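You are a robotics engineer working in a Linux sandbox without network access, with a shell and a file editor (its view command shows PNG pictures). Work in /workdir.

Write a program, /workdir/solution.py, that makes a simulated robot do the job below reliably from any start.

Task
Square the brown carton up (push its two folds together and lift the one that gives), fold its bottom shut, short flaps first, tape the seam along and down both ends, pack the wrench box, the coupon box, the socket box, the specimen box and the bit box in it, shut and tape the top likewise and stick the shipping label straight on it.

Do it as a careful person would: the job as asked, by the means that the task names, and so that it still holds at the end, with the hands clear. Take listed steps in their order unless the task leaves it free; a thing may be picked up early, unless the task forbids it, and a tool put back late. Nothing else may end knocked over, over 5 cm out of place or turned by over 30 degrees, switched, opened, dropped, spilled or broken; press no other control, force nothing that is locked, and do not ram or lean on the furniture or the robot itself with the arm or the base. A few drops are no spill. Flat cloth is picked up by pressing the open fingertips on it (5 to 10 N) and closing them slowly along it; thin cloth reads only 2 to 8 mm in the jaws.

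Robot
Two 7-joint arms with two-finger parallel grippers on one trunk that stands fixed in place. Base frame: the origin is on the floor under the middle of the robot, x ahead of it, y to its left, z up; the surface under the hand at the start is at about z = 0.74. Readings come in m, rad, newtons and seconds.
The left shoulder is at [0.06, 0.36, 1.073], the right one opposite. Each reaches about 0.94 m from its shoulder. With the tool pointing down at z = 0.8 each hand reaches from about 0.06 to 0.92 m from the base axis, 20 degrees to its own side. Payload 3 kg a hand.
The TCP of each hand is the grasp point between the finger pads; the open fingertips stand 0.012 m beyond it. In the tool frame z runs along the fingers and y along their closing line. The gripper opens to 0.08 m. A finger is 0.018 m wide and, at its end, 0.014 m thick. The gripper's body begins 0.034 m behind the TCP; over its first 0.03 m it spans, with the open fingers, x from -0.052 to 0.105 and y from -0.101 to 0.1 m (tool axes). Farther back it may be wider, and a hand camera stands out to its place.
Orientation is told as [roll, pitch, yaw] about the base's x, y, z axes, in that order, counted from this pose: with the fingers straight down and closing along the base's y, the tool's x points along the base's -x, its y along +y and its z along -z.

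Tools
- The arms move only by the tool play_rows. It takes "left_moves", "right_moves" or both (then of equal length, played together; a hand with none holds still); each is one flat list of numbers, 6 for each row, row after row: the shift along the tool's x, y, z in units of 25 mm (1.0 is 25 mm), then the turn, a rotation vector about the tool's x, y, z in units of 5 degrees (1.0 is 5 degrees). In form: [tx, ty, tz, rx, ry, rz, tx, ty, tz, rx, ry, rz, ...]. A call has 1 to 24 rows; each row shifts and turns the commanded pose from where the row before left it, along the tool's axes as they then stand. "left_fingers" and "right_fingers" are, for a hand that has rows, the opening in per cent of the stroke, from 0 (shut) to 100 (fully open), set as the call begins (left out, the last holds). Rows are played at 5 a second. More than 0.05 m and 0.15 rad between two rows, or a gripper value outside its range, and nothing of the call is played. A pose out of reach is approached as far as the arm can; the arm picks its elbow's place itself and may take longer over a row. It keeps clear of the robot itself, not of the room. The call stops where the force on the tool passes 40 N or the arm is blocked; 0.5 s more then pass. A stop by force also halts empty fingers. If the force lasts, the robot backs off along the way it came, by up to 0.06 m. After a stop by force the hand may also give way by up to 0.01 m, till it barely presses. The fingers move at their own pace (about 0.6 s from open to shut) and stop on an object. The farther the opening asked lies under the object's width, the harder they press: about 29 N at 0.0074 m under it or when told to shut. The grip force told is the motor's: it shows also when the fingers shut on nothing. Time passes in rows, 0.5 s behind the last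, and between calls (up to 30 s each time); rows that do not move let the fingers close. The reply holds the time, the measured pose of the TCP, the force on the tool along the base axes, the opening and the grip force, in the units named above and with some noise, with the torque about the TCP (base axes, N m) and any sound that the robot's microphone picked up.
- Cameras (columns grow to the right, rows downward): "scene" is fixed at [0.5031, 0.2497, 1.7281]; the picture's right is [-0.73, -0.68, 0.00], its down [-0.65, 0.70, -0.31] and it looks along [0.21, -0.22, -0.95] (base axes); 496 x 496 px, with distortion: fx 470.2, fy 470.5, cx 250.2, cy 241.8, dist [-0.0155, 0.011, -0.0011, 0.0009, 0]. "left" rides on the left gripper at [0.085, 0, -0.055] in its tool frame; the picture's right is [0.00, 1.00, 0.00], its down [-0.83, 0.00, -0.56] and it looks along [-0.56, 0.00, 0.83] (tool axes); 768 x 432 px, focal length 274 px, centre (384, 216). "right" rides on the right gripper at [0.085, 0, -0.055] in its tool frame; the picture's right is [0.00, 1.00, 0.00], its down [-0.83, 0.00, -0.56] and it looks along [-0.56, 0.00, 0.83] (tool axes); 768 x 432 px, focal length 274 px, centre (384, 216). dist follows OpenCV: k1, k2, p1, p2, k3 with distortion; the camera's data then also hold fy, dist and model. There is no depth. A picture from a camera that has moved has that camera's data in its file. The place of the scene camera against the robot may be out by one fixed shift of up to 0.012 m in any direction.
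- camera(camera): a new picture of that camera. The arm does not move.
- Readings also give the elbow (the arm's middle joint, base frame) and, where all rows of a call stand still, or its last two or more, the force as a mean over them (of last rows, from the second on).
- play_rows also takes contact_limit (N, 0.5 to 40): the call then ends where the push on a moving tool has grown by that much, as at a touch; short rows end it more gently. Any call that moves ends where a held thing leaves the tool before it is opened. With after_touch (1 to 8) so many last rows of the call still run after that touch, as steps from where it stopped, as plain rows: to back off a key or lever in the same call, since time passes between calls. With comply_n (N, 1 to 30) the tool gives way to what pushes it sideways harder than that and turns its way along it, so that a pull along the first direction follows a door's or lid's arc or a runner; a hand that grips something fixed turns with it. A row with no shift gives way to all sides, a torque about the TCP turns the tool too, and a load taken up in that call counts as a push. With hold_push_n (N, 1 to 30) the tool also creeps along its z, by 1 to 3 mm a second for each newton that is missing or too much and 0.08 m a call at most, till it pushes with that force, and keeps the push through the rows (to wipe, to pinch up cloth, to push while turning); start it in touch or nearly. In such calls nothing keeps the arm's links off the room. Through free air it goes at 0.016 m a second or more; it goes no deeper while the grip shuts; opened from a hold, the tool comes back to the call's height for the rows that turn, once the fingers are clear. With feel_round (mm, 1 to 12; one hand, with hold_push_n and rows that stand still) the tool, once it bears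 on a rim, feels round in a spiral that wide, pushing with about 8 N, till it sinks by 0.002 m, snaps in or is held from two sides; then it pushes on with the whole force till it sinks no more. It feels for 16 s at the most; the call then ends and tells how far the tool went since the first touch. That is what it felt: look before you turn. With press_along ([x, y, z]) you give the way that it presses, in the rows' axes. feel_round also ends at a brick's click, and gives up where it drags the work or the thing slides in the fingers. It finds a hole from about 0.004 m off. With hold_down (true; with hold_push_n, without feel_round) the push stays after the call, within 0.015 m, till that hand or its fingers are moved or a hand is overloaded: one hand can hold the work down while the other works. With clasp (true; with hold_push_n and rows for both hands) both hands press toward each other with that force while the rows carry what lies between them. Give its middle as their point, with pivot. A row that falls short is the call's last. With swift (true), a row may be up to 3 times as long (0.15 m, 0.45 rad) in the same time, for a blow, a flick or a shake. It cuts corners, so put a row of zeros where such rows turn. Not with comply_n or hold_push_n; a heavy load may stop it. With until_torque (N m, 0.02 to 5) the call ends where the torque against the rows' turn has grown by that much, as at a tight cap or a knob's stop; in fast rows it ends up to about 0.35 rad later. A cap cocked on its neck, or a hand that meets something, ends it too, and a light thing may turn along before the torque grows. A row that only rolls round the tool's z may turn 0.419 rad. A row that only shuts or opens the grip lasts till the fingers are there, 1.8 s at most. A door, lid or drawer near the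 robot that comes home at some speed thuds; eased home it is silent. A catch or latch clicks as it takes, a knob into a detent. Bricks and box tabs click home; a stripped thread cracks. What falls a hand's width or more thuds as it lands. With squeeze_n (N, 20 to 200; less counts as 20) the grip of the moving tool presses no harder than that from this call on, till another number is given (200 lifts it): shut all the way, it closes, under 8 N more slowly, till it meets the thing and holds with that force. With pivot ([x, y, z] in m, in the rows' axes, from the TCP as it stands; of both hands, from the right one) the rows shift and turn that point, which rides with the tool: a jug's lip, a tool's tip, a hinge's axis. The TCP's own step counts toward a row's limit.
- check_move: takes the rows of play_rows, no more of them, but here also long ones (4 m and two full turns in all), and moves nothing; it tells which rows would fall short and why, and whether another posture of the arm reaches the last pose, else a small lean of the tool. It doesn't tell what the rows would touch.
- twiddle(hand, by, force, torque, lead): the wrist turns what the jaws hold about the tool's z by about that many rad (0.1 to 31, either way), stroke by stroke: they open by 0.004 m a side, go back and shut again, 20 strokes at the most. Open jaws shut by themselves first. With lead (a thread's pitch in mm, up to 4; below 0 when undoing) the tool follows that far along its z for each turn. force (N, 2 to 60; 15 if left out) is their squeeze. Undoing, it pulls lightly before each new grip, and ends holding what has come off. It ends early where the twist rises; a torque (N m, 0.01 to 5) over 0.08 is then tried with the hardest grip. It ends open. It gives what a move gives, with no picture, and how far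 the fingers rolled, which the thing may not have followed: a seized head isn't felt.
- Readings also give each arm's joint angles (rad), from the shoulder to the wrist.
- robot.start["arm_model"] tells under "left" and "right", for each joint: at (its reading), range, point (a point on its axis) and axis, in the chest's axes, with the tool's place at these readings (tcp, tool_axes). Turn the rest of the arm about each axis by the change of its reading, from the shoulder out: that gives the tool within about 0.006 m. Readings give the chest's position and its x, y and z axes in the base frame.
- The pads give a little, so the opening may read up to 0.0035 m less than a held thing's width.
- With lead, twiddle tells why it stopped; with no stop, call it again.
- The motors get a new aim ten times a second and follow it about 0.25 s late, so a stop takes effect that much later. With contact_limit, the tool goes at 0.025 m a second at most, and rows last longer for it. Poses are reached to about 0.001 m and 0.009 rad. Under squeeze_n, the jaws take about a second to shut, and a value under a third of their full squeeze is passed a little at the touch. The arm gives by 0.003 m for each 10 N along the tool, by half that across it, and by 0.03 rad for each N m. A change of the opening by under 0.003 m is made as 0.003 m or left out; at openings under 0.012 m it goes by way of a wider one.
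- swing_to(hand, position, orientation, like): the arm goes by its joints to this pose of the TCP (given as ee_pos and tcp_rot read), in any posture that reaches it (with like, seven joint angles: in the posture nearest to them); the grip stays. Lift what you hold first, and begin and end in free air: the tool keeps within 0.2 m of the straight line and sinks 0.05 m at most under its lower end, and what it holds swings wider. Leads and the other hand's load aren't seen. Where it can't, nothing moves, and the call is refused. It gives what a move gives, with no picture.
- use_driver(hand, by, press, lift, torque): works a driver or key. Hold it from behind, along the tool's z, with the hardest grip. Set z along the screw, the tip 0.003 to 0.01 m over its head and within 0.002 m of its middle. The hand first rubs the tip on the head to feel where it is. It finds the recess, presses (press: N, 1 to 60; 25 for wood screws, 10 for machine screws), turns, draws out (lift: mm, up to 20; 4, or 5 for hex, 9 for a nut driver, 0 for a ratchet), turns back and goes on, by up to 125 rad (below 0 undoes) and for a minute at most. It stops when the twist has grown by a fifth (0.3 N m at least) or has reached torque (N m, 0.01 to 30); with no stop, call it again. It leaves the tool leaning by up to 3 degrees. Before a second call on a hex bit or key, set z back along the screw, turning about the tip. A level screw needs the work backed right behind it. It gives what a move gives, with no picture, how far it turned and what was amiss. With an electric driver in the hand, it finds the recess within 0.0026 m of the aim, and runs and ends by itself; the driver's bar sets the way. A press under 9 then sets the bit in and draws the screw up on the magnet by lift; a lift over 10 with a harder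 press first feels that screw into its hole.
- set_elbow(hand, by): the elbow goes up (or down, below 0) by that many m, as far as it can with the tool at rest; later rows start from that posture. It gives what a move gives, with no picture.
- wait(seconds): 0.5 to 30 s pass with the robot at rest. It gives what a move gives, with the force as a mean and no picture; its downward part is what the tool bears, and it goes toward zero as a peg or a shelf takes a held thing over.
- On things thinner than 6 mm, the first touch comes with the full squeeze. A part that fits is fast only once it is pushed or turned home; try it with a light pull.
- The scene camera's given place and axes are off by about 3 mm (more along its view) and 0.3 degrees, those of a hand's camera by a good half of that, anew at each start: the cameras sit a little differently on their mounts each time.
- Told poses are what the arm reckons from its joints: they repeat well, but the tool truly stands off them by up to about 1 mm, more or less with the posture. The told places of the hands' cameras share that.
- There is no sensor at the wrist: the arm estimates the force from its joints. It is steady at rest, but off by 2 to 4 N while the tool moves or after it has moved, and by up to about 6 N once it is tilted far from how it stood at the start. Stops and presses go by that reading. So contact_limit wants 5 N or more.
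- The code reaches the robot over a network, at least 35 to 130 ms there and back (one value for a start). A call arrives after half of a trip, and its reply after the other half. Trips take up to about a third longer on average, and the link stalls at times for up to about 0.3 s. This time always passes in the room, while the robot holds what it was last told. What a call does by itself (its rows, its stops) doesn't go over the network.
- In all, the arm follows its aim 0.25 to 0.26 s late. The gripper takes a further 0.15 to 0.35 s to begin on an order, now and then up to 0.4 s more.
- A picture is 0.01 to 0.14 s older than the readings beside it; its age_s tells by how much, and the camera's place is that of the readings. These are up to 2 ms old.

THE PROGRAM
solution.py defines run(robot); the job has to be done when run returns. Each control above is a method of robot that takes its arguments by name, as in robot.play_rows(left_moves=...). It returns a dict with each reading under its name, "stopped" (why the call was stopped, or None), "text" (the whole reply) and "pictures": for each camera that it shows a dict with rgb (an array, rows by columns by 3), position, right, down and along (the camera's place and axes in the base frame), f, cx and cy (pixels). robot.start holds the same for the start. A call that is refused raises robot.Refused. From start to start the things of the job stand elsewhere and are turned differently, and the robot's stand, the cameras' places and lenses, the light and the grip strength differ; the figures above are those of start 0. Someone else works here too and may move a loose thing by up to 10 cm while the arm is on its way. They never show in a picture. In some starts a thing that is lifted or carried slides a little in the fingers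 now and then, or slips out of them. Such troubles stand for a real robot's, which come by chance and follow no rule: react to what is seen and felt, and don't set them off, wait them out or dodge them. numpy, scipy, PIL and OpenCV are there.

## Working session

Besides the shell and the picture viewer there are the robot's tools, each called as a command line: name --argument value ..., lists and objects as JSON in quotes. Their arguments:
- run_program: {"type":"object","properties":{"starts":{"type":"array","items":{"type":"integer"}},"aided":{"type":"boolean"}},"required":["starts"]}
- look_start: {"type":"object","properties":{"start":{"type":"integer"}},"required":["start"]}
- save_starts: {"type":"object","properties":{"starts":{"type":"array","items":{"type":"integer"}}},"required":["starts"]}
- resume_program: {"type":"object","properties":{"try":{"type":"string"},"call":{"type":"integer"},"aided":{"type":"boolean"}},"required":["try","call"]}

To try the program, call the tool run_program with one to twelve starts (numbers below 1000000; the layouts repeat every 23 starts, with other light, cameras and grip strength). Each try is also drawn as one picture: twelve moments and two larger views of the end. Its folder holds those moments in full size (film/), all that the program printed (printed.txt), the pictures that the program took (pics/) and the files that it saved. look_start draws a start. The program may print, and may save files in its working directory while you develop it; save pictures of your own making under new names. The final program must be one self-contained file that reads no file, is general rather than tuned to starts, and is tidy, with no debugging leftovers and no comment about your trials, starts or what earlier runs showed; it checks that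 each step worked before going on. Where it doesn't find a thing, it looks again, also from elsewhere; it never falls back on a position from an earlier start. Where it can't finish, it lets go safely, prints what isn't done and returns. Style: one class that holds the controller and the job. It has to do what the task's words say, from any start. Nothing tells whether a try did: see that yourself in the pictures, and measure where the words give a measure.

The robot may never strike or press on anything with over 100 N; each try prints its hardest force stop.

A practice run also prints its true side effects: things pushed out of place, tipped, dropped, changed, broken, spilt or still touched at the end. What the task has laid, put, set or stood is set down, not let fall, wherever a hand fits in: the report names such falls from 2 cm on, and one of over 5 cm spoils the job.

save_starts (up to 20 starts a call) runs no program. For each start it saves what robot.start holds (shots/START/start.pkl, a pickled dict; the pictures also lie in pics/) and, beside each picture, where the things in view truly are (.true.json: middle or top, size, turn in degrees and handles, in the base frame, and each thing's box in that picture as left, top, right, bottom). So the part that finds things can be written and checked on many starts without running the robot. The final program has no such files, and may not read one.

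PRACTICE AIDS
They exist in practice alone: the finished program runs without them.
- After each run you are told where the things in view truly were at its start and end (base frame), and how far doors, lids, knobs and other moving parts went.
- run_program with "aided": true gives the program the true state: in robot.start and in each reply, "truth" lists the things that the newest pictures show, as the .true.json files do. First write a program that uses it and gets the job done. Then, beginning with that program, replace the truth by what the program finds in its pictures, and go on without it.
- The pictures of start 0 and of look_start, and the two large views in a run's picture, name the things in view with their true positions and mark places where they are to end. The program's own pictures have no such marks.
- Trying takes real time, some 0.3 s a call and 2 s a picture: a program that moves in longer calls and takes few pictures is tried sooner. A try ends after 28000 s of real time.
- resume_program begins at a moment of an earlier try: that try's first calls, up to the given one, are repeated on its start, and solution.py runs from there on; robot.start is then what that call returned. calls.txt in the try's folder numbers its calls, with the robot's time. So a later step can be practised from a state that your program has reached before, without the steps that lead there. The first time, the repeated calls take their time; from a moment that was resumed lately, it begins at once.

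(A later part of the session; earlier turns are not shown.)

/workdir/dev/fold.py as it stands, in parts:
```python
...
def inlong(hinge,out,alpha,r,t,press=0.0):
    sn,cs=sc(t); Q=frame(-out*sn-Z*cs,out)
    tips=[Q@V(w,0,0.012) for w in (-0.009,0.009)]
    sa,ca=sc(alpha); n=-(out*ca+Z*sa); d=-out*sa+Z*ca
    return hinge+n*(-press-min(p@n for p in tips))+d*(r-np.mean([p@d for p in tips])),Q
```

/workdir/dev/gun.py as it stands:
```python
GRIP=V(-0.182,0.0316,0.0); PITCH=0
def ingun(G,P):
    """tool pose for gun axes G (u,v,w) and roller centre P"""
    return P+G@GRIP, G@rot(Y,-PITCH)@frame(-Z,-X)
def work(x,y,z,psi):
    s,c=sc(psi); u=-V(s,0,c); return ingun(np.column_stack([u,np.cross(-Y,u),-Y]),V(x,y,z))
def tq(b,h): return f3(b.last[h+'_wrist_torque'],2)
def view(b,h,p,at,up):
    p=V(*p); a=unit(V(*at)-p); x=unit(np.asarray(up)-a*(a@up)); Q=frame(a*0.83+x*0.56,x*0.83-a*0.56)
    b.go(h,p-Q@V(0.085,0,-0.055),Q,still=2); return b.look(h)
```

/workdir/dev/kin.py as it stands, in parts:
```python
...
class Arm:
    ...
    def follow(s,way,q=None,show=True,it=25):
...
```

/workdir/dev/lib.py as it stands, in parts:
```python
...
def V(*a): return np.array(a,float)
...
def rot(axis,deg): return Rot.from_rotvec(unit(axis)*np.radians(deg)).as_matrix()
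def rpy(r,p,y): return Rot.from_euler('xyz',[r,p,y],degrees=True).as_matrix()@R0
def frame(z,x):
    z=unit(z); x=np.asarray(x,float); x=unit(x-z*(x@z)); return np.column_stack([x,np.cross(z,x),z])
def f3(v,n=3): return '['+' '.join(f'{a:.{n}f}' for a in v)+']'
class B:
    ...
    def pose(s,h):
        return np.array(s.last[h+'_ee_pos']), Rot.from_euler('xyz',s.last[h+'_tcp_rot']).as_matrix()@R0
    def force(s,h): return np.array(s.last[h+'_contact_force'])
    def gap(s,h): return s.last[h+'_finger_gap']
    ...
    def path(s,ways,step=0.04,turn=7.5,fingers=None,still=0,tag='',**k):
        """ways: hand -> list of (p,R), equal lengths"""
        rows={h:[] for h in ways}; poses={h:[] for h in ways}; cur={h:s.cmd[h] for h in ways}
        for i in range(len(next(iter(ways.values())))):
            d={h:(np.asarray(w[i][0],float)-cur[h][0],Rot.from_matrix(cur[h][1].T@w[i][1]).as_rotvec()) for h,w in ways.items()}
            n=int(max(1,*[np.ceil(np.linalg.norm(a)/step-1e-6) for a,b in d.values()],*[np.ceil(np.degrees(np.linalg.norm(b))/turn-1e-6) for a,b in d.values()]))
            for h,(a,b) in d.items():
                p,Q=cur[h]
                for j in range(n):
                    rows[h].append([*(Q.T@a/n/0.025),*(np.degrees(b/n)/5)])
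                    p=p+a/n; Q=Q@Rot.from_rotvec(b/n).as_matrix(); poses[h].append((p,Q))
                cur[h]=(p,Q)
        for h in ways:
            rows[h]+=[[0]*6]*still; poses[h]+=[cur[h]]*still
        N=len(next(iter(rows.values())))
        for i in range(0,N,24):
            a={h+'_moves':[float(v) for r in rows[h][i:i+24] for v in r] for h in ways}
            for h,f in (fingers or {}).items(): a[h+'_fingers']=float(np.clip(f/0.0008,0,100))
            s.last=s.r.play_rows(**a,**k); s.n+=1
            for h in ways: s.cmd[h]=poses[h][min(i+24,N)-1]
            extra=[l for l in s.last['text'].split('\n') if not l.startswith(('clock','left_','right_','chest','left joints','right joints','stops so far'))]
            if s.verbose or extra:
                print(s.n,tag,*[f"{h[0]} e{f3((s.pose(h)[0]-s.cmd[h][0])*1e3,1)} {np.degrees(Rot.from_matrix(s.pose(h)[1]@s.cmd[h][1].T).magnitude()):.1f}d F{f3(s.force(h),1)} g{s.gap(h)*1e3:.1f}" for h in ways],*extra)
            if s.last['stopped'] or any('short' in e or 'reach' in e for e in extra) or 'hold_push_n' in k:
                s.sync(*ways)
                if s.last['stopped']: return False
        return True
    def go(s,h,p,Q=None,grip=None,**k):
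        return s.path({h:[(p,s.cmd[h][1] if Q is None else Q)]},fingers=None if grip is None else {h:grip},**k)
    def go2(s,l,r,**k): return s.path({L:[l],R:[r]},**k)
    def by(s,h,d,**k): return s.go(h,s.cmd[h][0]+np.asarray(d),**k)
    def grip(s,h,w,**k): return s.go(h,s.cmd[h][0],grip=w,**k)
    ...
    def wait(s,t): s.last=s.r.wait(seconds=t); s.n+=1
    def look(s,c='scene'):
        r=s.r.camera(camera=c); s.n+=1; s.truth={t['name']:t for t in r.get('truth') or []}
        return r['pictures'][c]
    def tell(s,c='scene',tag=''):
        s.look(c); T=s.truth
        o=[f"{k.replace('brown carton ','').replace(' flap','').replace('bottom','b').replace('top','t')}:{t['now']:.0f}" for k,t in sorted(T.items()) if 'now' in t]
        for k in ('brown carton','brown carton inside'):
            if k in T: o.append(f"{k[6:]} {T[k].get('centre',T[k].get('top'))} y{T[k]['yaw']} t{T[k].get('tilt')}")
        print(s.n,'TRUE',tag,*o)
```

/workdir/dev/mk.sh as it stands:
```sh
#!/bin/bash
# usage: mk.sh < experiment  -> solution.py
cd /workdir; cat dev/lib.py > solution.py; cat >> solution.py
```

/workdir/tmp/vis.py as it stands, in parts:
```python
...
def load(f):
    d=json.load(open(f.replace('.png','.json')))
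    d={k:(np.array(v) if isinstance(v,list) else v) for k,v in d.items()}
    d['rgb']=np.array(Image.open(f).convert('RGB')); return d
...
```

View /workdir/start0/pics/000_scene.png

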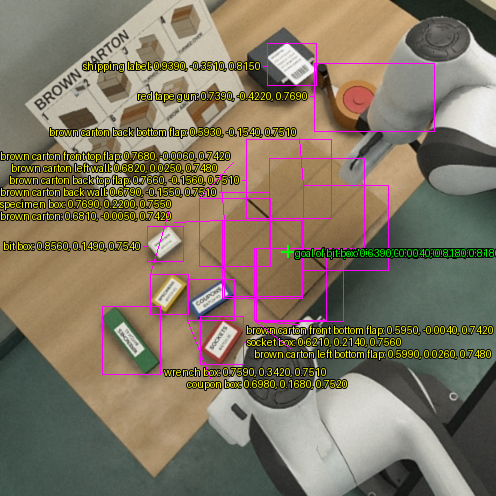

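```bash
cd /workdir; for r in 018 019 020 021 022 023 024 025 026 027 028; do echo "=== $r"; sed -n '/^def run/,$p' runs/${r}_start9/solution.py; head -3 runs/${r}_start9/calls.txt | cut -c1-150| head -1; done
```

```text
=== 018
def run(robot):
    b=B(robot); b.verbose=False
    b.go2(*[(b.cmd[h][0]+V(0,s*0.05,0.1),b.cmd[h][1]) for h,s in ((L,1),(R,-1))])
    c=V(0.651,-0.051,0.97); c1=V(0.68,-0.05,0.97); Q=rot(Z,2)@frame(-Z,-Y); o=rot(Z,2)@V(0.077,0,0)
    b.go2((V(0.65,0.25,1.05),frame(-Z,Y)),(c+o+0.07*Z,Q),fingers={R:0.04})
    b.verbose=True
    b.go(R,c+o); b.grip(R,0); b.by(R,0.01*Z); b.tell()
    b.path({R:[(c+(c1-c)*u+rot(Z,-92*u)@o+0.01*Z,rot(Z,-92*u)@Q) for u in np.linspace(0,1,14)[1:]]}); b.tell()
    b.by(R,-0.01*Z,still=2); b.grip(R,0.04); b.by(R,0.07*Z); b.tell()
    t=b.truth['brown carton inside']; c=V(*t['top'][:2],0.912); e=rot(Z,(t['yaw']+90)%180-90)@Y
    foldl(b,c,e,[(0,0.13,-0.05),(0,0.06,-0.01)])
    for a0,a1 in ((0,15),(15,30),(30,60),(60,80),(80,90)):
        foldl(b,c,e,arc(a0,a1,0.06,0.06,0.001+a1*2e-5),still=2); b.tell()
    b.wait(20)
    foldl(b,c,e,arc(90,30,0.06,0.06,-0.002),still=2); b.tell()
    b.go2(*[(b.cmd[h][0]+V(0,s*0.1,0.08),b.cmd[h][1]) for h,s in ((L,1),(R,-1))]); b.tell()
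1 3.3 s play_rows
=== 019
def run(robot):
    b=B(robot); b.verbose=False
    c=V(0.652,-0.053,0.9085); e=rot(Z,2)@Y
    b.cmd={h:onflap(c+s*0.105*e,s*e,90,0.036,30,0.08,-0.03) for h,s in ((L,1),(R,-1))}
    def ang(tag):
        b.look(); print(tag,[b.truth.get(f'brown carton {s} bottom flap',{}).get('now') for s in ('left','right')])
    def off(tag): fold(b,c,e,0.105,arc(132,60,0.034,0.04,-0.002),still=2); ang(tag)
    for t in (0,10,20,30,60):
        fold(b,c,e,0.105,arc(60,132,0.04,0.034,0.002),still=2); ang('bent')
        for i in range(t//10): b.wait(10)
        off(f'held {t}')
    fold(b,c,e,0.105,arc(60,160,0.04,0.034,0.002),still=2); ang('bent'); print(b.force(L),b.force(R))
    fold(b,c,e,0.105,arc(160,132,0.034,0.034,0.002)); off('deep')
1 3.3 s play_rows
=== 020
def run(robot):
    b=B(robot); b.verbose=False
    c=V(0.652,-0.053,0.9085); e=rot(Z,2)@Y
    b.cmd={h:onflap(c+s*0.105*e,s*e,160,0.034,30,0.08,0.002) for h,s in ((L,1),(R,-1))}
    b.wait(10); fold(b,c,e,0.105,arc(160,70,0.034,0.04,-0.001)); b.tell()
    b.go2(*[(b.cmd[h][0]+V(0,s*0.05,0.1),b.cmd[h][1]) for h,s in ((L,1),(R,-1))])
    c=V(0.652,-0.051,0.97); c1=V(0.68,-0.05,0.97); Q=rot(Z,3)@frame(-Z,-Y); o=rot(Z,3)@V(0.077,0,0)
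    b.go2((V(0.65,0.25,1.05),frame(-Z,Y)),(c+o+0.07*Z,Q),fingers={R:0.04})
    b.go(R,c+o); b.grip(R,0); b.by(R,0.01*Z)
    b.path({R:[(c+(c1-c)*u+rot(Z,-93*u)@o+0.01*Z,rot(Z,-93*u)@Q) for u in np.linspace(0,1,14)[1:]]})
    b.by(R,-0.01*Z,still=2); b.grip(R,0.04); b.by(R,0.07*Z); b.tell()
    b.verbose=True
    t=b.truth['brown carton inside']; c=V(*t['top'][:2],0.912); e=rot(Z,(t['yaw']+90)%180-90)@Y
    foldl(b,c,e,[(0,0.13,-0.05),(0,0.06,-0.01)])
    for a0,a1 in ((0,30),(30,60),(60,90)):
        if not foldl(b,c,e,arc(a0,a1,0.06,0.06,0.001+a1*2e-5),still=2): return
        b.tell()
    b.wait(10)
    foldl(b,c,e,arc(90,40,0.06,0.06,-0.002),still=2)
    b.go2(*[(b.cmd[h][0]+V(0,s*0.1,0.08),b.cmd[h][1]) for h,s in ((L,1),(R,-1))]); b.tell()
1 3.3 s play_rows
=== 021
def run(robot):
    b=B(robot); b.verbose=False
    b.go2((V(0.6,0.25,1.05),frame(-Z,Y)),(V(0.66,-0.42,1.0),frame(-Z,-Y)))
    def view(p,at,up):
        a=unit(at-p); x=unit(np.asarray(up)-a*(a@up)); Q=frame(a*0.83+x*0.56,x*0.83-a*0.56)
        b.go(R,p-Q@V(0.085,0,-0.055),Q,still=2); b.look(R)
    view(V(0.76,-0.49,0.94),V(0.78,-0.485,0.76),-X)
    view(V(0.84,-0.52,0.89),V(0.85,-0.49,0.76),-X)
    view(V(0.78,-0.62,0.87),V(0.80,-0.49,0.77),-Y)
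    print(b.truth.get('red tape gun'))
1 3.3 s play_rows
=== 022
def run(robot):
    b=B(robot)
    p,Q=ingun(rot(Z,10),V(0.891,-0.4995,0.769))
    b.go2((V(0.6,0.25,1.05),rpy(0,0,0)),(p+0.2*Z,Q))
    b.go(R,p+0.08*Z,grip=0.06,still=2); b.look(R); b.go(R,p,step=0.02,still=2); print(tq(b,R))
    b.grip(R,0,still=3); b.look(R); print(tq(b,R),b.last['right_grasp_force'])
    b.by(R,0.02*Z,step=0.01,still=3); print(tq(b,R)); b.look(R)
    b.by(R,0.2*Z,still=3); print(tq(b,R)); b.tell(R); print(b.truth.get('red tape gun'))
    b.go(R,*work(0.72,-0.3,0.95,0),still=3); print(tq(b,R),b.last['right_joint angles']); b.look(R); b.look(); print(b.truth.get('red tape gun'))
1 3.3 s play_rows
=== 023
def run(robot):
    b=B(robot)
    cx,cy,top=0.676,-0.05,0.9155; xf=cx+0.1085; r=0.012
    def ys(x): return cy+(x-cx)*0.033
    QL=rpy(0,-15,0); pl=V(0.615,ys(0.615),top+0.014)
    b.go2((pl+0.09*Z,QL),work(xf+r+0.02,ys(xf),0.96,0),fingers={L:0.05})
    b.go2((pl-0.003*Z,QL),work(xf+r+0.02,ys(xf),top-0.06,0),step=0.015,still=3); b.tell(L); print(tq(b,R))
    def mv(x,z,psi,**k):
        b.go(R,*work(x,ys(x),z,psi),step=0.005,turn=3,still=3,**k); print('   ',tq(b,R),f3(b.force(L),1))
    for d in (0.004,0,-0.004,-0.008): mv(xf+r+d,top-0.06,0)
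    b.tell()
    for z in (0.04,0.02,0.005): mv(xf+r-0.008,top-z,0)
    b.tell(); print(list(b.truth))
    for a in (30,60,90): mv(xf+(r-0.006+a/90*0.004)*sc(a)[1],top+(r-0.006+a/90*0.004)*sc(a)[0],0)
    b.tell(L)
    for x in (0.02,0.05): mv(xf-x,top+r-0.002,5)
    b.tell(L); b.tell(); print(list(b.truth))
1 3.3 s play_rows
=== 024
def run(robot):
    b=B(robot)
    cx,cy,top=0.673,-0.051,0.9155; xf=cx+0.1085; xn=cx-0.1085; r=0.012
    def ys(x): return cy+(x-cx)*0.033
    b.cmd[R]=work(0.7345,-0.05+0.0585*0.033,top+r-0.002,5)
    def mv(x,z,psi,**k):
        b.go(R,*work(x,ys(x),z,psi),step=0.005,turn=3,still=3,**k); print('   ',tq(b,R),f3(b.force(L),1))
    b.by(L,0.03*Z); b.tell()
    p,Q=onlong(V(cx,cy+0.075,0.912),Y,90,0.02,45,0.004)
    b.go(L,V(0.6,0.1,1.0)); b.go(L,p+V(0,0.05,0.05),Q,grip=0.08); b.go(L,p+0.01*Z); b.go(L,p,step=0.005,still=2)
    for x,psi in ((0.68,-5),(0.62,-20),(xn,-35)): mv(x,top+r-0.003,psi)
    b.tell()
    for a in (30,60,90): mv(xn-(r-0.003)*sc(a)[0],top+(r-0.003)*sc(a)[1],-35-a/6)
    for z in (0.03,0.07): mv(xn-r+0.004,top-z,-50)
    b.tell()
    for psi in (-42,-36,-30,-24,-18):
        s,c=sc(psi); mv(xn-max(r,0.0114*s+0.0244*c)+0.004,top-0.07,psi)
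    b.tell()
1 3.3 s play_rows
=== 025
def run(robot):
    b=B(robot)
    b.by(L,V(0,0.05,0.05))
    view(b,L,(0.47,0.10,0.93),(0.55,-0.05,0.87),-X)
    b.by(R,V(-0.03,0,0),step=0.01); b.look(L)
    b.by(R,V(-0.03,-0.2,0.05)); b.look(L)
    view(b,L,(0.44,0.0,0.95),(0.565,-0.05,0.88),-X)
    b.go(L,V(0.62,0.05,1.05),frame(-Z,Y)); b.go(L,V(0.77,0.05,1.0),frame(-Z,X)); b.look(L)
1 3.3 s play_rows
=== 026
def run(robot):
    b=B(robot)
    cx,cy,top=0.673,-0.051,0.9155; xf=cx+0.1085; xn=cx-0.1085; r=0.012
    def ys(x): return cy+(x-cx)*0.033
    b.cmd[R]=work(xn,ys(xn),top+r-0.003,-35)
    def mv(x,z,psi,**k):
        b.go(R,*work(x,ys(x),z,psi),step=0.005,turn=3,still=2,tag=f'{x-xn:.3f} {z-top:.3f} {psi}',**k); print('   ',tq(b,R),f3(b.force(L),1))
    for a in (30,60,90): mv(xn-(r-0.005)*sc(a)[0],top+(r-0.005)*sc(a)[1],-35-a/3)
    for z in (0.02,0.04,0.06): mv(xn-r+0.006,top-z,-65)
    b.tell()
    mv(xn-r-0.005,top-0.065,-65); mv(xn-r-0.01,top-0.11,-60)
    for psi in (-50,-42,-34,-26):
        s,c=sc(psi); mv(xn-(0.103*s+0.059*c+0.053)-0.008,top-0.11,psi)
    b.tell()
1 3.3 s play_rows
=== 027
def run(robot):
    b=B(robot)
    cx,cy,top=0.673,-0.051,0.9155; xf=cx+0.1085; xn=cx-0.1085; r=0.012
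    def ys(x): return cy+(x-cx)*0.033
    b.cmd[R]=work(xn,ys(xn),top+r-0.003,-35)
    b.by(L,-0.003*Z)
    def mv(x,z,psi,**k):
        b.go(R,*work(x,ys(x),z,psi),step=0.005,turn=3,still=2,tag=f'{x-xn:.3f} {z-top:.3f} {psi}',**k); print('   ',tq(b,R),f3(b.force(L),1))
    for a in (30,60,90): mv(xn-(r-0.002)*sc(a)[0],top-0.002+(r-0.002)*sc(a)[1],-35-a/3)
    mv(xn-r+0.001,top-0.012,-65)
    for z in (0.02,0.04,0.065): mv(xn-r+0.003,top-z,-65)
    b.tell()
    for k in range(1,9): mv(xn-r-0.012*k,top-0.065,-65+5*k)
    b.by(R,V(0,-0.2,0.05)); b.by(L,V(0,0.05,0.05))
    view(b,L,(0.44,0.0,0.95),(0.565,-0.05,0.88),-X)
1 3.3 s play_rows
=== 028
def run(robot):
    b=B(robot)
    b.by(L,0.02*Z); b.by(L,V(0,0.1,0.08))
    p,Q=ingun(rot(Z,10),V(0.891,-0.4995,0.769))
    b.path({R:[work(0.62,-0.3,0.95,-10),(p+0.2*Z,Q),(p+0.015*Z,Q)]}); b.go(R,p-0.001*Z,step=0.004,still=2); b.grip(R,0.06,still=2); b.by(R,0.2*Z)
    b.go(R,V(0.66,-0.35,1.0),frame(-Z,-Y)); b.tell(); t=b.truth['brown carton inside']
    quarter(b,V(*t['top'][:2],0.864),(t['yaw']+90)%180-90,0.0785,55,-35,0.92,V(0.66,-0.07,0.8495))
    quarter(b,V(0.66+0.027,-0.07,0.8495),0,0.0785,70,-20,0.92,V(0.68,-0.07,0.7915+0.027))
    t=b.truth['brown carton inside']; c=V(*t['top'][:2],0.8395); e=rot(Z,(t['yaw']+90)%180-90)@Y
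    def sp(seq,**k): b.path({h:[inlong(c+s*0.075*e,s*e,a,r,t,p) for a,r,t,p in seq] for h,s in ((L,1),(R,-1))},fingers={L:0.05,R:0.05},**k)
    sp([(0,0.12,15,-0.008),(0,0.055,15,-0.004)]); 
    sp([(a,0.055+0.01*a/140,15-a/9,0.002) for a in np.linspace(0,-90,12)],still=2); b.tell()
    sp([(a,0.055+0.01*a/140,15-a/9,0.002) for a in np.linspace(-96,-140,8)],still=2); b.tell(); b.wait(10)
    sp([(a,0.045,25,-0.002) for a in np.linspace(-130,-70,7)])
    b.go2((V(0.62,0.3,1.0),frame(-Z,Y)),(V(0.62,-0.35,1.0),frame(-Z,-Y))); b.tell()
1 3.3 s play_rows
```

```bash
cd /workdir; cat shots/9/pics/000_scene.true.json | python3 -c "
import json,sys
d=json.load(sys.stdin)
for k,v in d.items():
    if k!='things': print(k,v)
for t in d['things']: print({k:v for k,v in t.items() if k!='box'})
"; ls runs/028_start9 runs/028_start9/pics runs/028_start9/film; cat runs/028_start9/printed.txt | cut -c1-250
```

```text
time_s 0.0
{'name': 'brown carton', 'centre': [0.72, -0.01, 0.742], 'size': [0.21, 0.096, 0.004], 'yaw': -90.0, 'tilt': 0, 'foot_top_z': [0.74, 0.743]}
{'name': 'wrench box', 'centre': [0.755, 0.295, 0.751], 'size': [0.15, 0.036, 0.022], 'yaw': 1.0, 'tilt': 0, 'foot_top_z': [0.74, 0.762]}
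{'name': 'brown carton inside', 'top': [0.678, -0.01, 0.818], 'size': [0.198, 0.138], 'yaw': -90.0}
{'name': 'coupon box', 'centre': [0.71, 0.195, 0.752], 'size': [0.09, 0.04, 0.024], 'yaw': -92.0, 'tilt': 0, 'foot_top_z': [0.74, 0.764]}
{'name': 'socket box', 'centre': [0.625, 0.195, 0.756], 'size': [0.08, 0.052, 0.032], 'yaw': -87.0, 'tilt': 0, 'foot_top_z': [0.74, 0.772]}
{'name': 'specimen box', 'centre': [0.79, 0.195, 0.755], 'size': [0.072, 0.04, 0.03], 'yaw': -86.0, 'tilt': 0, 'foot_top_z': [0.74, 0.77]}
{'name': 'bit box', 'centre': [0.87, 0.195, 0.754], 'size': [0.06, 0.045, 0.028], 'yaw': -93.0, 'tilt': 0, 'foot_top_z': [0.74, 0.768]}
{'name': 'shipping label', 'centre': [0.893, -0.345, 0.815], 'size': [0.064, 0.1, 0.0], 'yaw': -90.0, 'tilt': 0, 'foot_top_z': [0.814, 0.816]}
{'name': 'brown carton back bottom flap', 'centre': [0.634, -0.16, 0.751], 'handles': [[0.604, -0.194, 0.751]], 'moves': 'turns', 'axis': [0.0, -1.0, 0.0], 'pivot': [0.672, -0.16, 0.751], 'now': 0.0, 'shut_open': [90.0, 0.0]}
{'name': 'brown carton back wall', 'centre': [0.72, -0.16, 0.751], 'moves': 'turns', 'axis': [-1.0, 0.0, 0.0], 'pivot': [0.72, -0.265, 0.749], 'now': 178.0, 'shut_open': [90.0, 0.0]}
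{'name': 'brown carton left bottom flap', 'centre': [0.638, 0.02, 0.748], 'handles': [[0.608, -0.004, 0.749]], 'moves': 'turns', 'axis': [0.0, -1.0, 0.03], 'pivot': [0.676, 0.02, 0.748], 'now': 0.0, 'shut_open': [90.0, 0.0]}
{'name': 'brown carton front bottom flap', 'centre': [0.634, -0.01, 0.742], 'handles': [[0.604, 0.024, 0.742]], 'moves': 'turns', 'axis': [0.0, 1.0, 0.0], 'pivot': [0.672, -0.01, 0.742], 'now': 0.0, 'shut_open': [90.0, 0.0]}
{'name': 'brown carton left wall', 'centre': [0.72, 0.02, 0.748], 'moves': 'turns', 'axis': [-1.0, 0.0, 0.0], 'pivot': [0.72, -0.055, 0.749], 'now': 2.0, 'shut_open': [90.0, 0.0]}
{'name': 'brown carton back top flap', 'centre': [0.806, -0.16, 0.751], 'handles': [[0.836, -0.16, 0.751]], 'moves': 'turns', 'axis': [0.0, 1.0, 0.0], 'pivot': [0.768, -0.16, 0.751], 'now': 0.0, 'shut_open': [90.0, 0.0]}
runs/028_start9:
calls.txt
film
film.png
pics
printed.txt
solution.py

runs/028_start9/film:
00_392s.png
01_413s.png
02_413s.png
03_435s.png
04_435s.png
05_443s.png
06_443s.png
07_457s.png
08_457s.png
09_474s.png
10_474s.png
11_474s.png

runs/028_start9/pics:
264_scene.json
264_scene.png
271_scene.json
271_scene.png
279_scene.json
279_scene.png
1  l e[-0.9 0.1 -7.3] 0.3d F[0.7 1.0 -1.4] g79.6
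2  l e[-0.5 -0.4 -6.7] 0.3d F[-0.7 1.7 -1.7] g79.6
3  r e[1.1 -1.0 2.2] 0.6d F[-0.1 1.4 -2.3] g22.0
4  r e[0.3 -0.4 1.0] 0.6d F[0.4 0.2 -1.6] g22.0
5  r e[0.8 -1.4 2.0] 0.2d F[0.7 0.0 2.0] g22.0
6  r e[0.6 -1.5 0.9] 0.2d F[-0.3 -0.3 3.9] g59.8
7  r e[0.5 -0.5 0.6] 0.2d F[-1.2 0.4 1.7] g59.8
8  r e[0.1 -0.7 1.1] 0.2d F[0.9 0.6 0.6] g59.8
9 TRUE  back b:90 back wall:90 front b:90 front t:1 left b:97 left wall:90 right b:93 right wall:90 carton [0.671, 0.026, 0.864] y-178.0 t90 carton inside [0.674, -0.051, 0.906] y-178.0 tNone
10  l e[-0.7 0.8 -6.6] 0.3d F[-1.3 2.2 -0.2] g49.7 r e[0.1 -0.6 -0.1] 0.1d F[1.4 4.0 0.8] g50.0
11  l e[0.2 3.7 -6.1] 0.4d F[-0.8 9.3 0.1] g49.7 r e[1.2 -4.5 -0.2] 0.1d F[1.8 -5.0 0.6] g50.0
12  l e[0.1 3.6 -6.9] 0.4d F[1.4 7.8 -0.1] g49.7 r e[-0.2 -5.1 -1.4] 0.7d F[0.1 -5.4 2.8] g50.0
13  l e[-0.3 3.8 -5.7] 0.2d F[-0.3 6.3 1.0] g49.7 r e[0.5 -4.7 1.0] 0.5d F[1.9 -5.2 4.2] g50.0
14  l e[-0.9 0.4 -6.7] 0.4d F[0.3 0.5 -1.6] g49.7 r e[-0.1 -1.1 -0.3] 0.4d F[1.0 1.5 2.3] g50.0
15  l e[-0.7 0.6 -7.2] 0.5d F[0.2 1.4 -1.2] g49.7 r e[0.4 -0.3 -1.2] 0.5d F[3.1 -0.1 2.2] g50.0
16 TRUE  back b:90 back t:1 back wall:90 front b:90 front t:1 left b:96 left t:0 left wall:90 right t:1 carton [0.653, 0.007, 0.848] y-90.0 t89
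17  l e[-1.9 31.0 67.3] 0.3d F[0.8 0.9 0.1] g49.7 r e[0.2 -25.3 36.3] 0.4d F[1.9 4.2 -1.6] g50.0 left hand out of reach, approached as far as the arm can: row 16 (row 16: the arm is stretched; short by 0.037 m and 0.0 rad)
18  l e[-3.7 29.5 48.7] 0.3d F[-0.7 2.4 0.0] g49.7 r e[0.1 -24.9 24.9] 0.3d F[2.1 3.6 -0.3] g50.0 left hand out of reach, approached as far as the arm can: row 5 (row 5: the arm is stretched; short by 0.004 m and 0.0 rad)
19  l e[-4.8 29.7 49.0] 0.2d F[-1.2 2.2 -0.4] g49.7 r e[0.6 -24.6 25.8] 0.3d F[2.0 3.6 -1.0] g50.0
20  l e[-4.2 29.6 48.8] 0.1d F[0.3 1.2 -0.9] g49.7 r e[0.2 -24.5 24.9] 0.1d F[-0.4 0.2 1.9] g50.0
21  l e[-3.9 30.1 48.8] 0.1d F[0.1 1.9 -0.2] g49.7 r e[0.2 -24.6 25.4] 0.1d F[1.8 1.1 3.7] g50.0
22  l e[-3.2 29.7 49.3] 0.2d F[-0.1 0.4 -0.9] g49.7 r e[0.4 -24.8 26.1] 0.1d F[1.4 1.7 3.5] g50.0
23  l e[-2.9 29.7 48.8] 0.2d F[0.9 1.4 -1.4] g49.7 r e[0.9 -24.6 24.4] 0.2d F[2.3 0.9 1.5] g50.0
24 TRUE  back b:90 back t:1 back wall:90 front b:90 front t:1 left b:96 left t:0 left wall:90 right t:1 carton [0.653, 0.007, 0.848] y-90.0 t89
Traceback (most recent call last):
  File "solution.py", line 125, in run
    t=b.truth['brown carton inside']; c=V(*t['top'][:2],0.8395); e=rot(Z,(t['yaw']+90)%180-90)@Y
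      ~~~~~~~^^^^^^^^^^^^^^^^^^^^^^^
KeyError: 'brown carton inside'
```

```bash
cd /workdir; python3 - <<'E'
import re
s=open('dev/lib.py').read()
s=s.replace("""            if s.last['stopped'] or any('short' in e or 'reach' in e for e in extra) or 'hold_push_n' in k:
""","""            if s.last['stopped'] or 'hold_push_n' in k:
""")
open('dev/lib.py','w').write(s)
E
cat > dev/flip.py <<'E'
def sc(a): return np.sin(np.radians(a)),np.cos(np.radians(a))
def clasp(c,half,s,t,a,yaw=0):
    """both fingertips on the wall at c+s*half*Y; the tip rolls over its flat end at t=0"""
    sn,cs=sc(t); W=rot(Z,yaw); A=W@rot(Y,a); Q=A@frame(V(0,-s*cs,-sn),V(0,s*sn,-cs))
    w=-0.009 if t>=0 else 0.009
    return c+s*half*W@Y-A@Z*w-Q@V(w,0,0.012),Q
E
cat > tmp/k2.py <<'E'
import sys; sys.path.insert(0,'dev')
from kin import *
exec(open('dev/flip.py').read())
for h,s in ((L,1),(R,-1)):
    print(h)
    way=[(V(0.6,s*0.25,1.0),rpy(0,0,0)),clasp(V(0.67,-0.05,1.0),0.13,s,-40,170),clasp(V(0.67,-0.05,0.836),0.0785,s,-40,170)]
    for a,t in ((170,-40),(140,-30),(110,-20),(80,-10),(50,10),(20,35),(-10,47)):
        way.append(clasp(V(0.67,-0.05,0.91),0.0785,s,t,a))
    way.append(clasp(V(0.67,-0.05,0.82),0.0785,s,47,-10))
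    ARM[h].follow(way)
E
python3 tmp/k2.py; grep -n "" runs/028_start9/calls.txt | sed -n 195,206p
```

```text
left
[0.60 0.25 1.00] q [0.16 0.09 0.04 2.15 -0.00 0.90 0.20] err 0/0 marg 0.89(j4)/0.73 elb [0.17 0.34 1.38] wr [0.51 0.27 1.21]
[0.67 0.09 1.01] q [0.15 0.32 0.13 1.94 1.14 0.84 0.96] err 0/0 marg 1.09(j4)/0.97 elb [0.23 0.32 1.35] wr [0.57 0.22 1.17]
[0.67 0.04 0.85] q [0.20 0.67 0.20 1.83 1.34 0.66 0.69] err 0/0 marg 1.06(j2)/1.06 elb [0.31 0.29 1.27] wr [0.58 0.16 1.02]
[0.67 0.04 0.92] q [0.21 0.52 0.18 1.88 1.26 0.70 0.83] err 0/0 marg 1.16(j4)/1.16 elb [0.28 0.30 1.31] wr [0.57 0.16 1.08]
[0.67 0.04 0.92] q [0.06 0.53 0.32 1.96 1.82 0.71 -0.12] err 0/0 marg 1.05(j5)/1.05 elb [0.29 0.32 1.31] wr [0.56 0.18 1.06]
[0.67 0.04 0.91] q [-0.05 0.63 0.37 1.96 1.93 1.00 -0.79] err 0/0 marg 0.93(j5)/0.93 elb [0.31 0.34 1.28] wr [0.57 0.22 1.01]
[0.67 0.04 0.91] q [-0.10 0.75 0.37 1.86 1.77 1.21 -1.26] err 0/0 marg 0.98(j2)/0.98 elb [0.33 0.36 1.25] wr [0.59 0.24 0.98]
[0.67 0.04 0.91] q [-0.04 0.80 0.30 1.66 1.38 1.30 -1.54] err 0/0 marg 0.92(j2)/0.92 elb [0.34 0.35 1.24] wr [0.64 0.25 1.00]
[0.67 0.04 0.92] q [0.11 0.67 0.19 1.65 1.04 1.10 -1.76] err 0/0 marg 1.06(j2)/0.96 elb [0.32 0.32 1.27] wr [0.64 0.20 1.07]
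[0.67 0.04 0.92] q [0.21 0.50 0.21 1.89 1.10 0.60 -2.16] err 0/0 marg 1.15(j4)/1.15 elb [0.27 0.30 1.31] wr [0.56 0.15 1.09]
[0.67 0.04 0.83] q [0.19 0.69 0.26 1.83 1.20 0.52 -2.33] err 0/0 marg 1.04(j2)/1.04 elb [0.31 0.29 1.27] wr [0.57 0.14 1.01]
right
[0.60 -0.25 1.00] q [0.16 0.09 0.04 2.15 -0.00 0.90 0.20] err 0/0 marg 0.89(j4)/0.89 elb [0.17 -0.34 1.38] wr [0.51 -0.27 1.21]
[0.67 -0.19 1.01] q [0.05 0.28 0.04 1.99 1.10 0.99 0.87] err 0/0 marg 1.05(j4)/0.96 elb [0.23 -0.35 1.35] wr [0.57 -0.32 1.17]
[0.67 -0.14 0.85] q [0.10 0.60 0.11 1.92 1.31 0.79 0.61] err 0/0 marg 1.11(j4)/1.04 elb [0.30 -0.33 1.29] wr [0.59 -0.26 1.02]
[0.67 -0.14 0.92] q [0.10 0.45 0.10 1.97 1.23 0.84 0.74] err 0/0 marg 1.07(j4)/1.07 elb [0.27 -0.33 1.32] wr [0.58 -0.26 1.09]
[0.67 -0.14 0.92] q [-0.03 0.46 0.21 2.06 1.70 0.88 -0.11] err 0/0 marg 0.97(j4)/0.97 elb [0.27 -0.35 1.32] wr [0.56 -0.28 1.06]
[0.67 -0.14 0.91] q [-0.13 0.57 0.24 2.05 1.80 1.16 -0.75] err 0/0 marg 0.99(j4)/0.97 elb [0.30 -0.37 1.30] wr [0.56 -0.32 1.01]
[0.67 -0.14 0.91] q [-0.18 0.69 0.25 1.93 1.66 1.37 -1.23] err 0/0 marg 1.03(j2)/1.03 elb [0.32 -0.39 1.26] wr [0.59 -0.34 0.98]
[0.67 -0.14 0.91] q [-0.14 0.76 0.20 1.71 1.31 1.46 -1.56] err 0/0 marg 0.96(j2)/0.96 elb [0.34 -0.38 1.25] wr [0.64 -0.35 1.00]
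[0.67 -0.14 0.92] q [0.01 0.62 0.12 1.72 1.01 1.23 -1.85] err 0/0 marg 1.11(j2)/1.01 elb [0.31 -0.35 1.28] wr [0.64 -0.30 1.08]
[0.67 -0.14 0.92] q [0.09 0.42 0.15 1.99 1.10 0.72 -2.28] err 0/0 marg 1.05(j4)/1.05 elb [0.26 -0.33 1.33] wr [0.57 -0.24 1.10]
[0.67 -0.14 0.83] q [0.07 0.61 0.18 1.93 1.20 0.64 -2.45] err 0/0 marg 1.10(j4)/1.10 elb [0.31 -0.33 1.28] wr [0.58 -0.23 1.02]
195:195 426.3 s play_rows
196:196 427.2 s play_rows
197:197 428.6 s play_rows
198:198 434.0 s play_rows
199:199 435.2 s play_rows
200:200 437.0 s play_rows
201:201 438.6 s play_rows
202:202 440.2 s play_rows
203:203 443.0 s play_rows
204:204 443.1 s camera
205:205 446.5 s play_rows
206:206 448.1 s play_rows
```

```bash
cd /workdir; cat >> dev/flip.py <<'E'
def both(b,seq,**k):
    return b.path({h:[clasp(c,half,s,t,a,yaw) for c,half,t,a,yaw in seq] for h,s in ((L,1),(R,-1))},**k)
def flip(b,c,yaw,c1,gap=0.05,dz=0.028,half=0.0785,sq=0.004):
    g=V(c[0],c[1],0.864-dz); g1=V(c1[0],c1[1],0.7915+dz); up=V(c[0],c[1],0.91); up1=V(c1[0],c1[1],0.91)
    both(b,[(V(g[0],g[1],0.98),half+0.06,-40,180,yaw),(g,half+0.025,-40,180,yaw),(g,half+0.005,-40,180,yaw)],fingers={L:gap,R:gap})
    both(b,[(g,half-sq,-40,180,yaw)],step=0.003,still=2); half-=sq
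    A=np.linspace(180,0,28); T=np.interp(-A,[-180,-140,-110,-80,-50,-20,0],[-40,-30,-20,-10,10,35,47])
    both(b,[(up,half,-40,180,yaw)],step=0.02,still=2)
    both(b,[(up+(up1-up)*(1-a/180),half,t,a,yaw*a/180) for a,t in zip(A[1:14],T[1:14])],turn=8.4,still=2); b.tell()
    both(b,[(up+(up1-up)*(1-a/180),half,t,a,yaw*a/180) for a,t in zip(A[14:],T[14:])],turn=8.4,still=2); b.tell()
    both(b,[(g1+0.01*Z,half,47,0,0)],step=0.02,still=2)
    both(b,[(g1-0.002*Z,half,47,0,0)],step=0.004,still=2)
    both(b,[(g1,half+0.01,47,0,0)],step=0.005)
    both(b,[(g1+0.02*Z,half+0.03,47,0,0),(V(g1[0],g1[1],0.96),half+0.04,47,0,0)]); b.tell()
E
(cat dev/flip.py dev/fold.py; cat <<'E'
def run(robot):
    b=B(robot)
    b.tell(); t=b.truth['brown carton inside']
    b.go2((V(0.62,0.22,1.02),rpy(0,0,0)),(V(0.62,-0.3,1.02),rpy(0,0,0)))
    flip(b,t['top'],(t['yaw']+90)%180-90,(0.68,-0.06))
    t=b.truth['brown carton inside']; c=V(*t['top'][:2],0.8395); e=rot(Z,(t['yaw']+90)%180-90)@Y
    def sp(seq,**k): b.path({h:[inlong(c+s*0.075*e,s*e,a,r,t,p) for a,r,t,p in seq] for h,s in ((L,1),(R,-1))},fingers={L:0.05,R:0.05},**k)
    sp([(0,0.12,15,-0.008),(0,0.055,15,-0.004)]); 
    sp([(a,0.055+0.01*a/140,15-a/9,0.002) for a in np.linspace(0,-90,12)],still=2); b.tell()
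    sp([(a,0.055+0.01*a/140,15-a/9,0.002) for a in np.linspace(-96,-140,8)],still=2); b.tell(); b.wait(10)
    sp([(a,0.045,25,-0.002) for a in np.linspace(-130,-70,7)])
    b.go2((V(0.62,0.3,1.0),frame(-Z,Y)),(V(0.62,-0.35,1.0),frame(-Z,-Y))); b.tell()
E
) | dev/mk.sh
```

```text
(no output)
```

resume_program --try "028_start9" --call 204 --aided true

```text
start 9: the program ran to its end; ended at 492 s after 23 calls; force stops 0; side effects: none; picture: runs/029_start9/film.png
truly, at the start (base frame, m): brown carton middle [0.72, -0.01, 0.742], turned -90.0 degrees; wrench box middle [0.755, 0.295, 0.751], turned 1.0 degrees; brown carton inside top [0.678, -0.01, 0.818], turned -90.0 degrees; coupon box middle [0.71, 0.195, 0.752], turned -92.0 degrees; socket box middle [0.625, 0.195, 0.756], turned -87.0 degrees; specimen box middle [0.79, 0.195, 0.755], turned -86.0 degrees; bit box middle [0.87, 0.195, 0.754], turned -93.0 degrees; shipping label middle [0.893, -0.345, 0.815], turned -90.0 degrees; brown carton back bottom flap middle [0.634, -0.16, 0.751], turned to 0.0 degrees (shut 90.0, open 0.0); brown carton back wall middle [0.72, -0.16, 0.751], turned to 178.0 degrees (shut 90.0, open 0.0); brown carton left bottom flap middle [0.638, 0.02, 0.748], turned to 0.0 degrees (shut 90.0, open 0.0); brown carton front bottom flap middle [0.634, -0.01, 0.742], turned to 0.0 degrees (shut 90.0, open 0.0); brown carton left wall middle [0.72, 0.02, 0.748], turned to 2.0 degrees (shut 90.0, open 0.0); brown carton back top flap middle [0.806, -0.16, 0.751], turned to 0.0 degrees (shut 90.0, open 0.0)
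truly, at the end (base frame, m): brown carton middle [0.681, 0.018, 0.79], turned 0.0 degrees; wrench box middle [0.755, 0.295, 0.751], turned 1.0 degrees; brown carton inside top [0.681, -0.059, 0.748], turned 0.0 degrees; coupon box middle [0.71, 0.195, 0.752], turned -92.0 degrees; socket box middle [0.625, 0.195, 0.756], turned -87.0 degrees; specimen box middle [0.79, 0.195, 0.755], turned -86.0 degrees; bit box middle [0.87, 0.195, 0.754], turned -93.0 degrees; shipping label middle [0.893, -0.345, 0.815], turned -90.0 degrees; brown carton back top flap middle [0.683, -0.173, 0.841], turned to -86.6 degrees (shut 90.0, open 0.0); brown carton front top flap middle [0.681, 0.057, 0.841], turned to -85.4 degrees (shut 90.0, open 0.0); red tape gun middle [0.745, -0.476, 0.769], turned 10.0 degrees; brown carton back wall middle [0.683, -0.135, 0.79], turned to 90.5 degrees (shut 90.0, open 0.0); brown carton left top flap middle [0.575, -0.059, 0.873], turned to 0.0 degrees (shut 90.0, open 0.0); brown carton right top flap middle [0.789, -0.058, 0.873], turned to -0.0 degrees (shut 90.0, open 0.0); brown carton left wall middle [0.575, -0.059, 0.79], turned to 89.5 degrees (shut 90.0, open 0.0); brown carton back bottom flap middle [0.683, -0.097, 0.742], turned to 89.8 degrees (shut 90.0, open 0.0)
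truly, parts that move: brown carton back bottom flap turns from 90 (shut) to 0 (open) degrees: 0 at the start, 0 to 89.8 on the way, 89.8 at the end; brown carton back wall turns from 90 (shut) to 0 (open) degrees: 178 at the start, 90.5 to 178 on the way, 90.5 at the end; brown carton left bottom flap turns from 90 (shut) to 0 (open) degrees: 0 at the start, 0 to 97.3 on the way, 94.3 at the end; brown carton front bottom flap turns from 90 (shut) to 0 (open) degrees: 0 at the start, 0 to 90 on the way, 89.9 at the end; brown carton left wall turns from 90 (shut) to 0 (open) degrees: 2 at the start, 2 to 89.5 on the way, 89.5 at the end; brown carton back top flap turns from 90 (shut) to 0 (open) degrees: 0 at the start, -143.4 to 0.7 on the way, -86.6 at the end; brown carton right bottom flap turns from 90 (shut) to 0 (open) degrees: 93.2 at the start, 90.3 to 93.2 on the way, 90.3 at the end; brown carton right wall turns from 90 (shut) to 0 (open) degrees: 89.5 at the start, 89.5 to 89.5 on the way, 89.5 at the end
0] 0.3d F[0.0 0.4 3.0] g59.8
3  l e[-0.1 1.0 0.5] 0.2d F[-0.4 2.4 -1.5] g49.7 r e[0.3 0.0 -0.6] 0.2d F[0.4 1.4 0.5] g50.0
4  l e[1.2 4.3 -0.0] 0.2d F[0.0 8.9 0.1] g49.7 r e[1.3 -4.3 -0.0] 0.4d F[3.9 -4.3 1.0] g50.0
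5  l e[1.3 4.4 -0.1] 0.2d F[-1.0 7.6 -3.5] g49.7 r e[1.3 -4.1 -0.5] 0.5d F[2.4 -5.6 1.2] g50.0
6  l e[1.4 4.1 -0.1] 0.3d F[-0.2 8.8 -1.4] g49.7 r e[1.4 -5.0 -0.7] 0.6d F[1.7 -5.4 -0.4] g50.0
7 TRUE  back b:90 back t:1 back wall:90 front b:90 front t:1 left b:96 left t:0 left wall:90 right t:-0 carton [0.649, 0.021, 0.91] y-178.0 t90 carton inside [0.608, -0.056, 0.912] y-178.0 tNone
8  l e[1.5 4.0 0.1] 0.2d F[-0.1 10.6 -1.6] g49.7 r e[1.6 -4.5 -0.4] 0.3d F[1.2 -5.9 2.5] g50.0
9 TRUE  back b:90 back t:1 back wall:90 front b:90 front t:1 left b:94 left t:0 left wall:90 right b:90 carton [0.68, 0.018, 0.878] y0.0 t91 carton inside [0.677, -0.058, 0.834] y0.0 tNone
10  l e[1.6 3.7 -0.3] 0.2d F[0.4 8.3 0.4] g49.7 r e[1.4 -4.9 -0.2] 0.2d F[0.4 -5.7 -0.6] g50.0
11  l e[1.6 4.2 1.0] 0.2d F[0.2 8.5 3.2] g49.7 r e[1.7 -4.4 0.9] 0.2d F[1.2 -6.2 2.3] g50.0
12  l e[0.5 0.2 0.2] 0.1d F[0.2 0.4 -1.5] g49.7 r e[0.0 -0.6 0.1] 0.2d F[1.1 2.6 1.2] g50.0
13  l e[0.3 -0.1 -0.0] 0.1d F[-0.6 1.8 -1.8] g49.7 r e[0.6 -0.7 -0.9] 0.3d F[1.4 1.6 0.8] g50.0
14 TRUE  back b:90 back t:1 back wall:90 front b:90 front t:1 left t:0 left wall:90 right t:-0 right wall:90 carton [0.682, 0.018, 0.79] y0.0 t90 carton inside [0.682, -0.059, 0.748] y0.0 tNone
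15  l e[-0.2 0.1 1.0] 0.3d F[-0.3 1.0 0.3] g49.7 r e[0.5 0.6 -0.1] 0.3d F[-0.6 0.7 1.8] g50.0
16  l e[0.0 -0.1 1.6] 0.3d F[-1.2 -0.3 5.1] g49.7 r e[0.7 -0.9 1.7] 0.3d F[0.6 2.3 7.1] g50.0
17 TRUE  back b:90 back t:-92 back wall:90 front b:90 front t:-91 left t:0 left wall:90 right t:-0 right wall:90 carton [0.682, 0.017, 0.79] y0.0 t90 carton inside [0.681, -0.059, 0.748] y0.0 tNone
18  l e[0.9 3.4 1.1] 0.1d F[0.1 8.2 2.8] g49.7 r e[1.5 -4.9 0.9] 0.4d F[-0.8 -5.1 5.7] g50.0
19 TRUE  back b:90 back t:-143 back wall:90 front b:90 front t:-141 left b:94 left wall:90 right b:90 right wall:90 carton [0.682, 0.017, 0.791] y0.0 t90 carton inside [0.682, -0.06, 0.748] y0.0 tNone
21  l e[0.1 1.1 -0.3] 0.3d F[-0.3 1.7 -1.1] g49.7 r e[0.4 -0.6 -0.4] 0.5d F[0.9 -0.1 1.5] g50.0
22  l e[0.0 1.2 -0.8] 0.1d F[1.2 -0.6 -0.8] g49.7 r e[-0.8 -1.2 -0.6] 0.2d F[-0.9 0.3 1.5] g50.0
23 TRUE  back b:90 back t:-87 back wall:90 front t:-85 left t:0 left wall:90 right t:-0 carton [0.681, 0.018, 0.79] y0.0 t90 carton inside [0.681, -0.059, 0.748] y0.0 tNone
```

```bash
cd /workdir; tail -2 runs/029_start9/calls.txt; (cat dev/flip.py dev/fold.py dev/gun.py; cat <<'E'
def run(robot):
    b=B(robot); b.verbose=False
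    cx,cy=0.682,-0.0595
    BOX={'wrench':((0.755,0.295),1,(0.15,0.036,0.022)),'coupon':((0.71,0.195),-92,(0.09,0.04,0.024)),'socket':((0.625,0.195),-87,(0.08,0.052,0.032)),'specimen':((0.79,0.195),-86,(0.072,0.04,0.03)),'bit':((0.87,0.195),-93,(0.06,0.045,0.028))}
    def pack(n,off,pitch,depth,x,y,camx,zt):
        (bx,by),yaw,(l,w,h)=BOX[n]; e=rot(Z,yaw)@X
        if e@V(-1,1,0)<0: e=-e     # camera side
        Q=frame(-Z,e); Q=Q@rot(Y,pitch); tip=V(bx,by,0.74+h-depth)+e*off; p=tip-Q@V(0,0,0.012)
        b.go(L,p+0.15*Z,Q,grip=w+0.02,still=2); b.go(L,p+0.03*Z); b.go(L,p,step=0.01,still=2); b.grip(L,0,still=2); print(n,'gap',b.gap(L),b.last['left_grasp_force'])
        b.by(L,0.03*Z,step=0.01); b.by(L,0.15*Z); b.wait(1); f=b.force(L); print('  F',f3(f,2),tq(b,L))
        Q1=frame(-Z,camx*X); p1=V(cx+x,cy+y,zt+0.012)
        b.go(L,V(p1[0],p1[1],0.99),Q1,still=2); b.look(L); print('  ',{k:v for k,v in b.truth[n+' box'].items() if k in('centre','yaw','tilt')})
        b.go(L,p1+0.03*Z); ok=b.go(L,p1,step=0.005,still=2,contact_limit=8); print('  down',ok,f3(b.pose(L)[0],4),f3(b.force(L),1))
        b.look(L); print('  ',{k:v for k,v in b.truth[n+' box'].items() if k in('centre','yaw','tilt')})
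        b.grip(L,w+0.008,still=3); b.go(L,V(p1[0],p1[1],0.99),still=2); b.tell(L); print('  ',{k:v for k,v in b.truth[n+' box'].items() if k in('centre','yaw','tilt')})
    pack('wrench',0,0,0.012,0.015,-0.022,-1,0.785)
    pack('coupon',-0.03,-20,0.013,0.045,0.021,-1,0.79)
    pack('socket',0,0,0.014,0.045,0.0,-1,0.793)
    pack('specimen',0.02,0,0.014,0.012-0.03,-0.02,-1,0.797) if 0 else None
    b.look()
E
) | dev/mk.sh
```

```text
226 491.8 s play_rows
227 491.9 s camera
```

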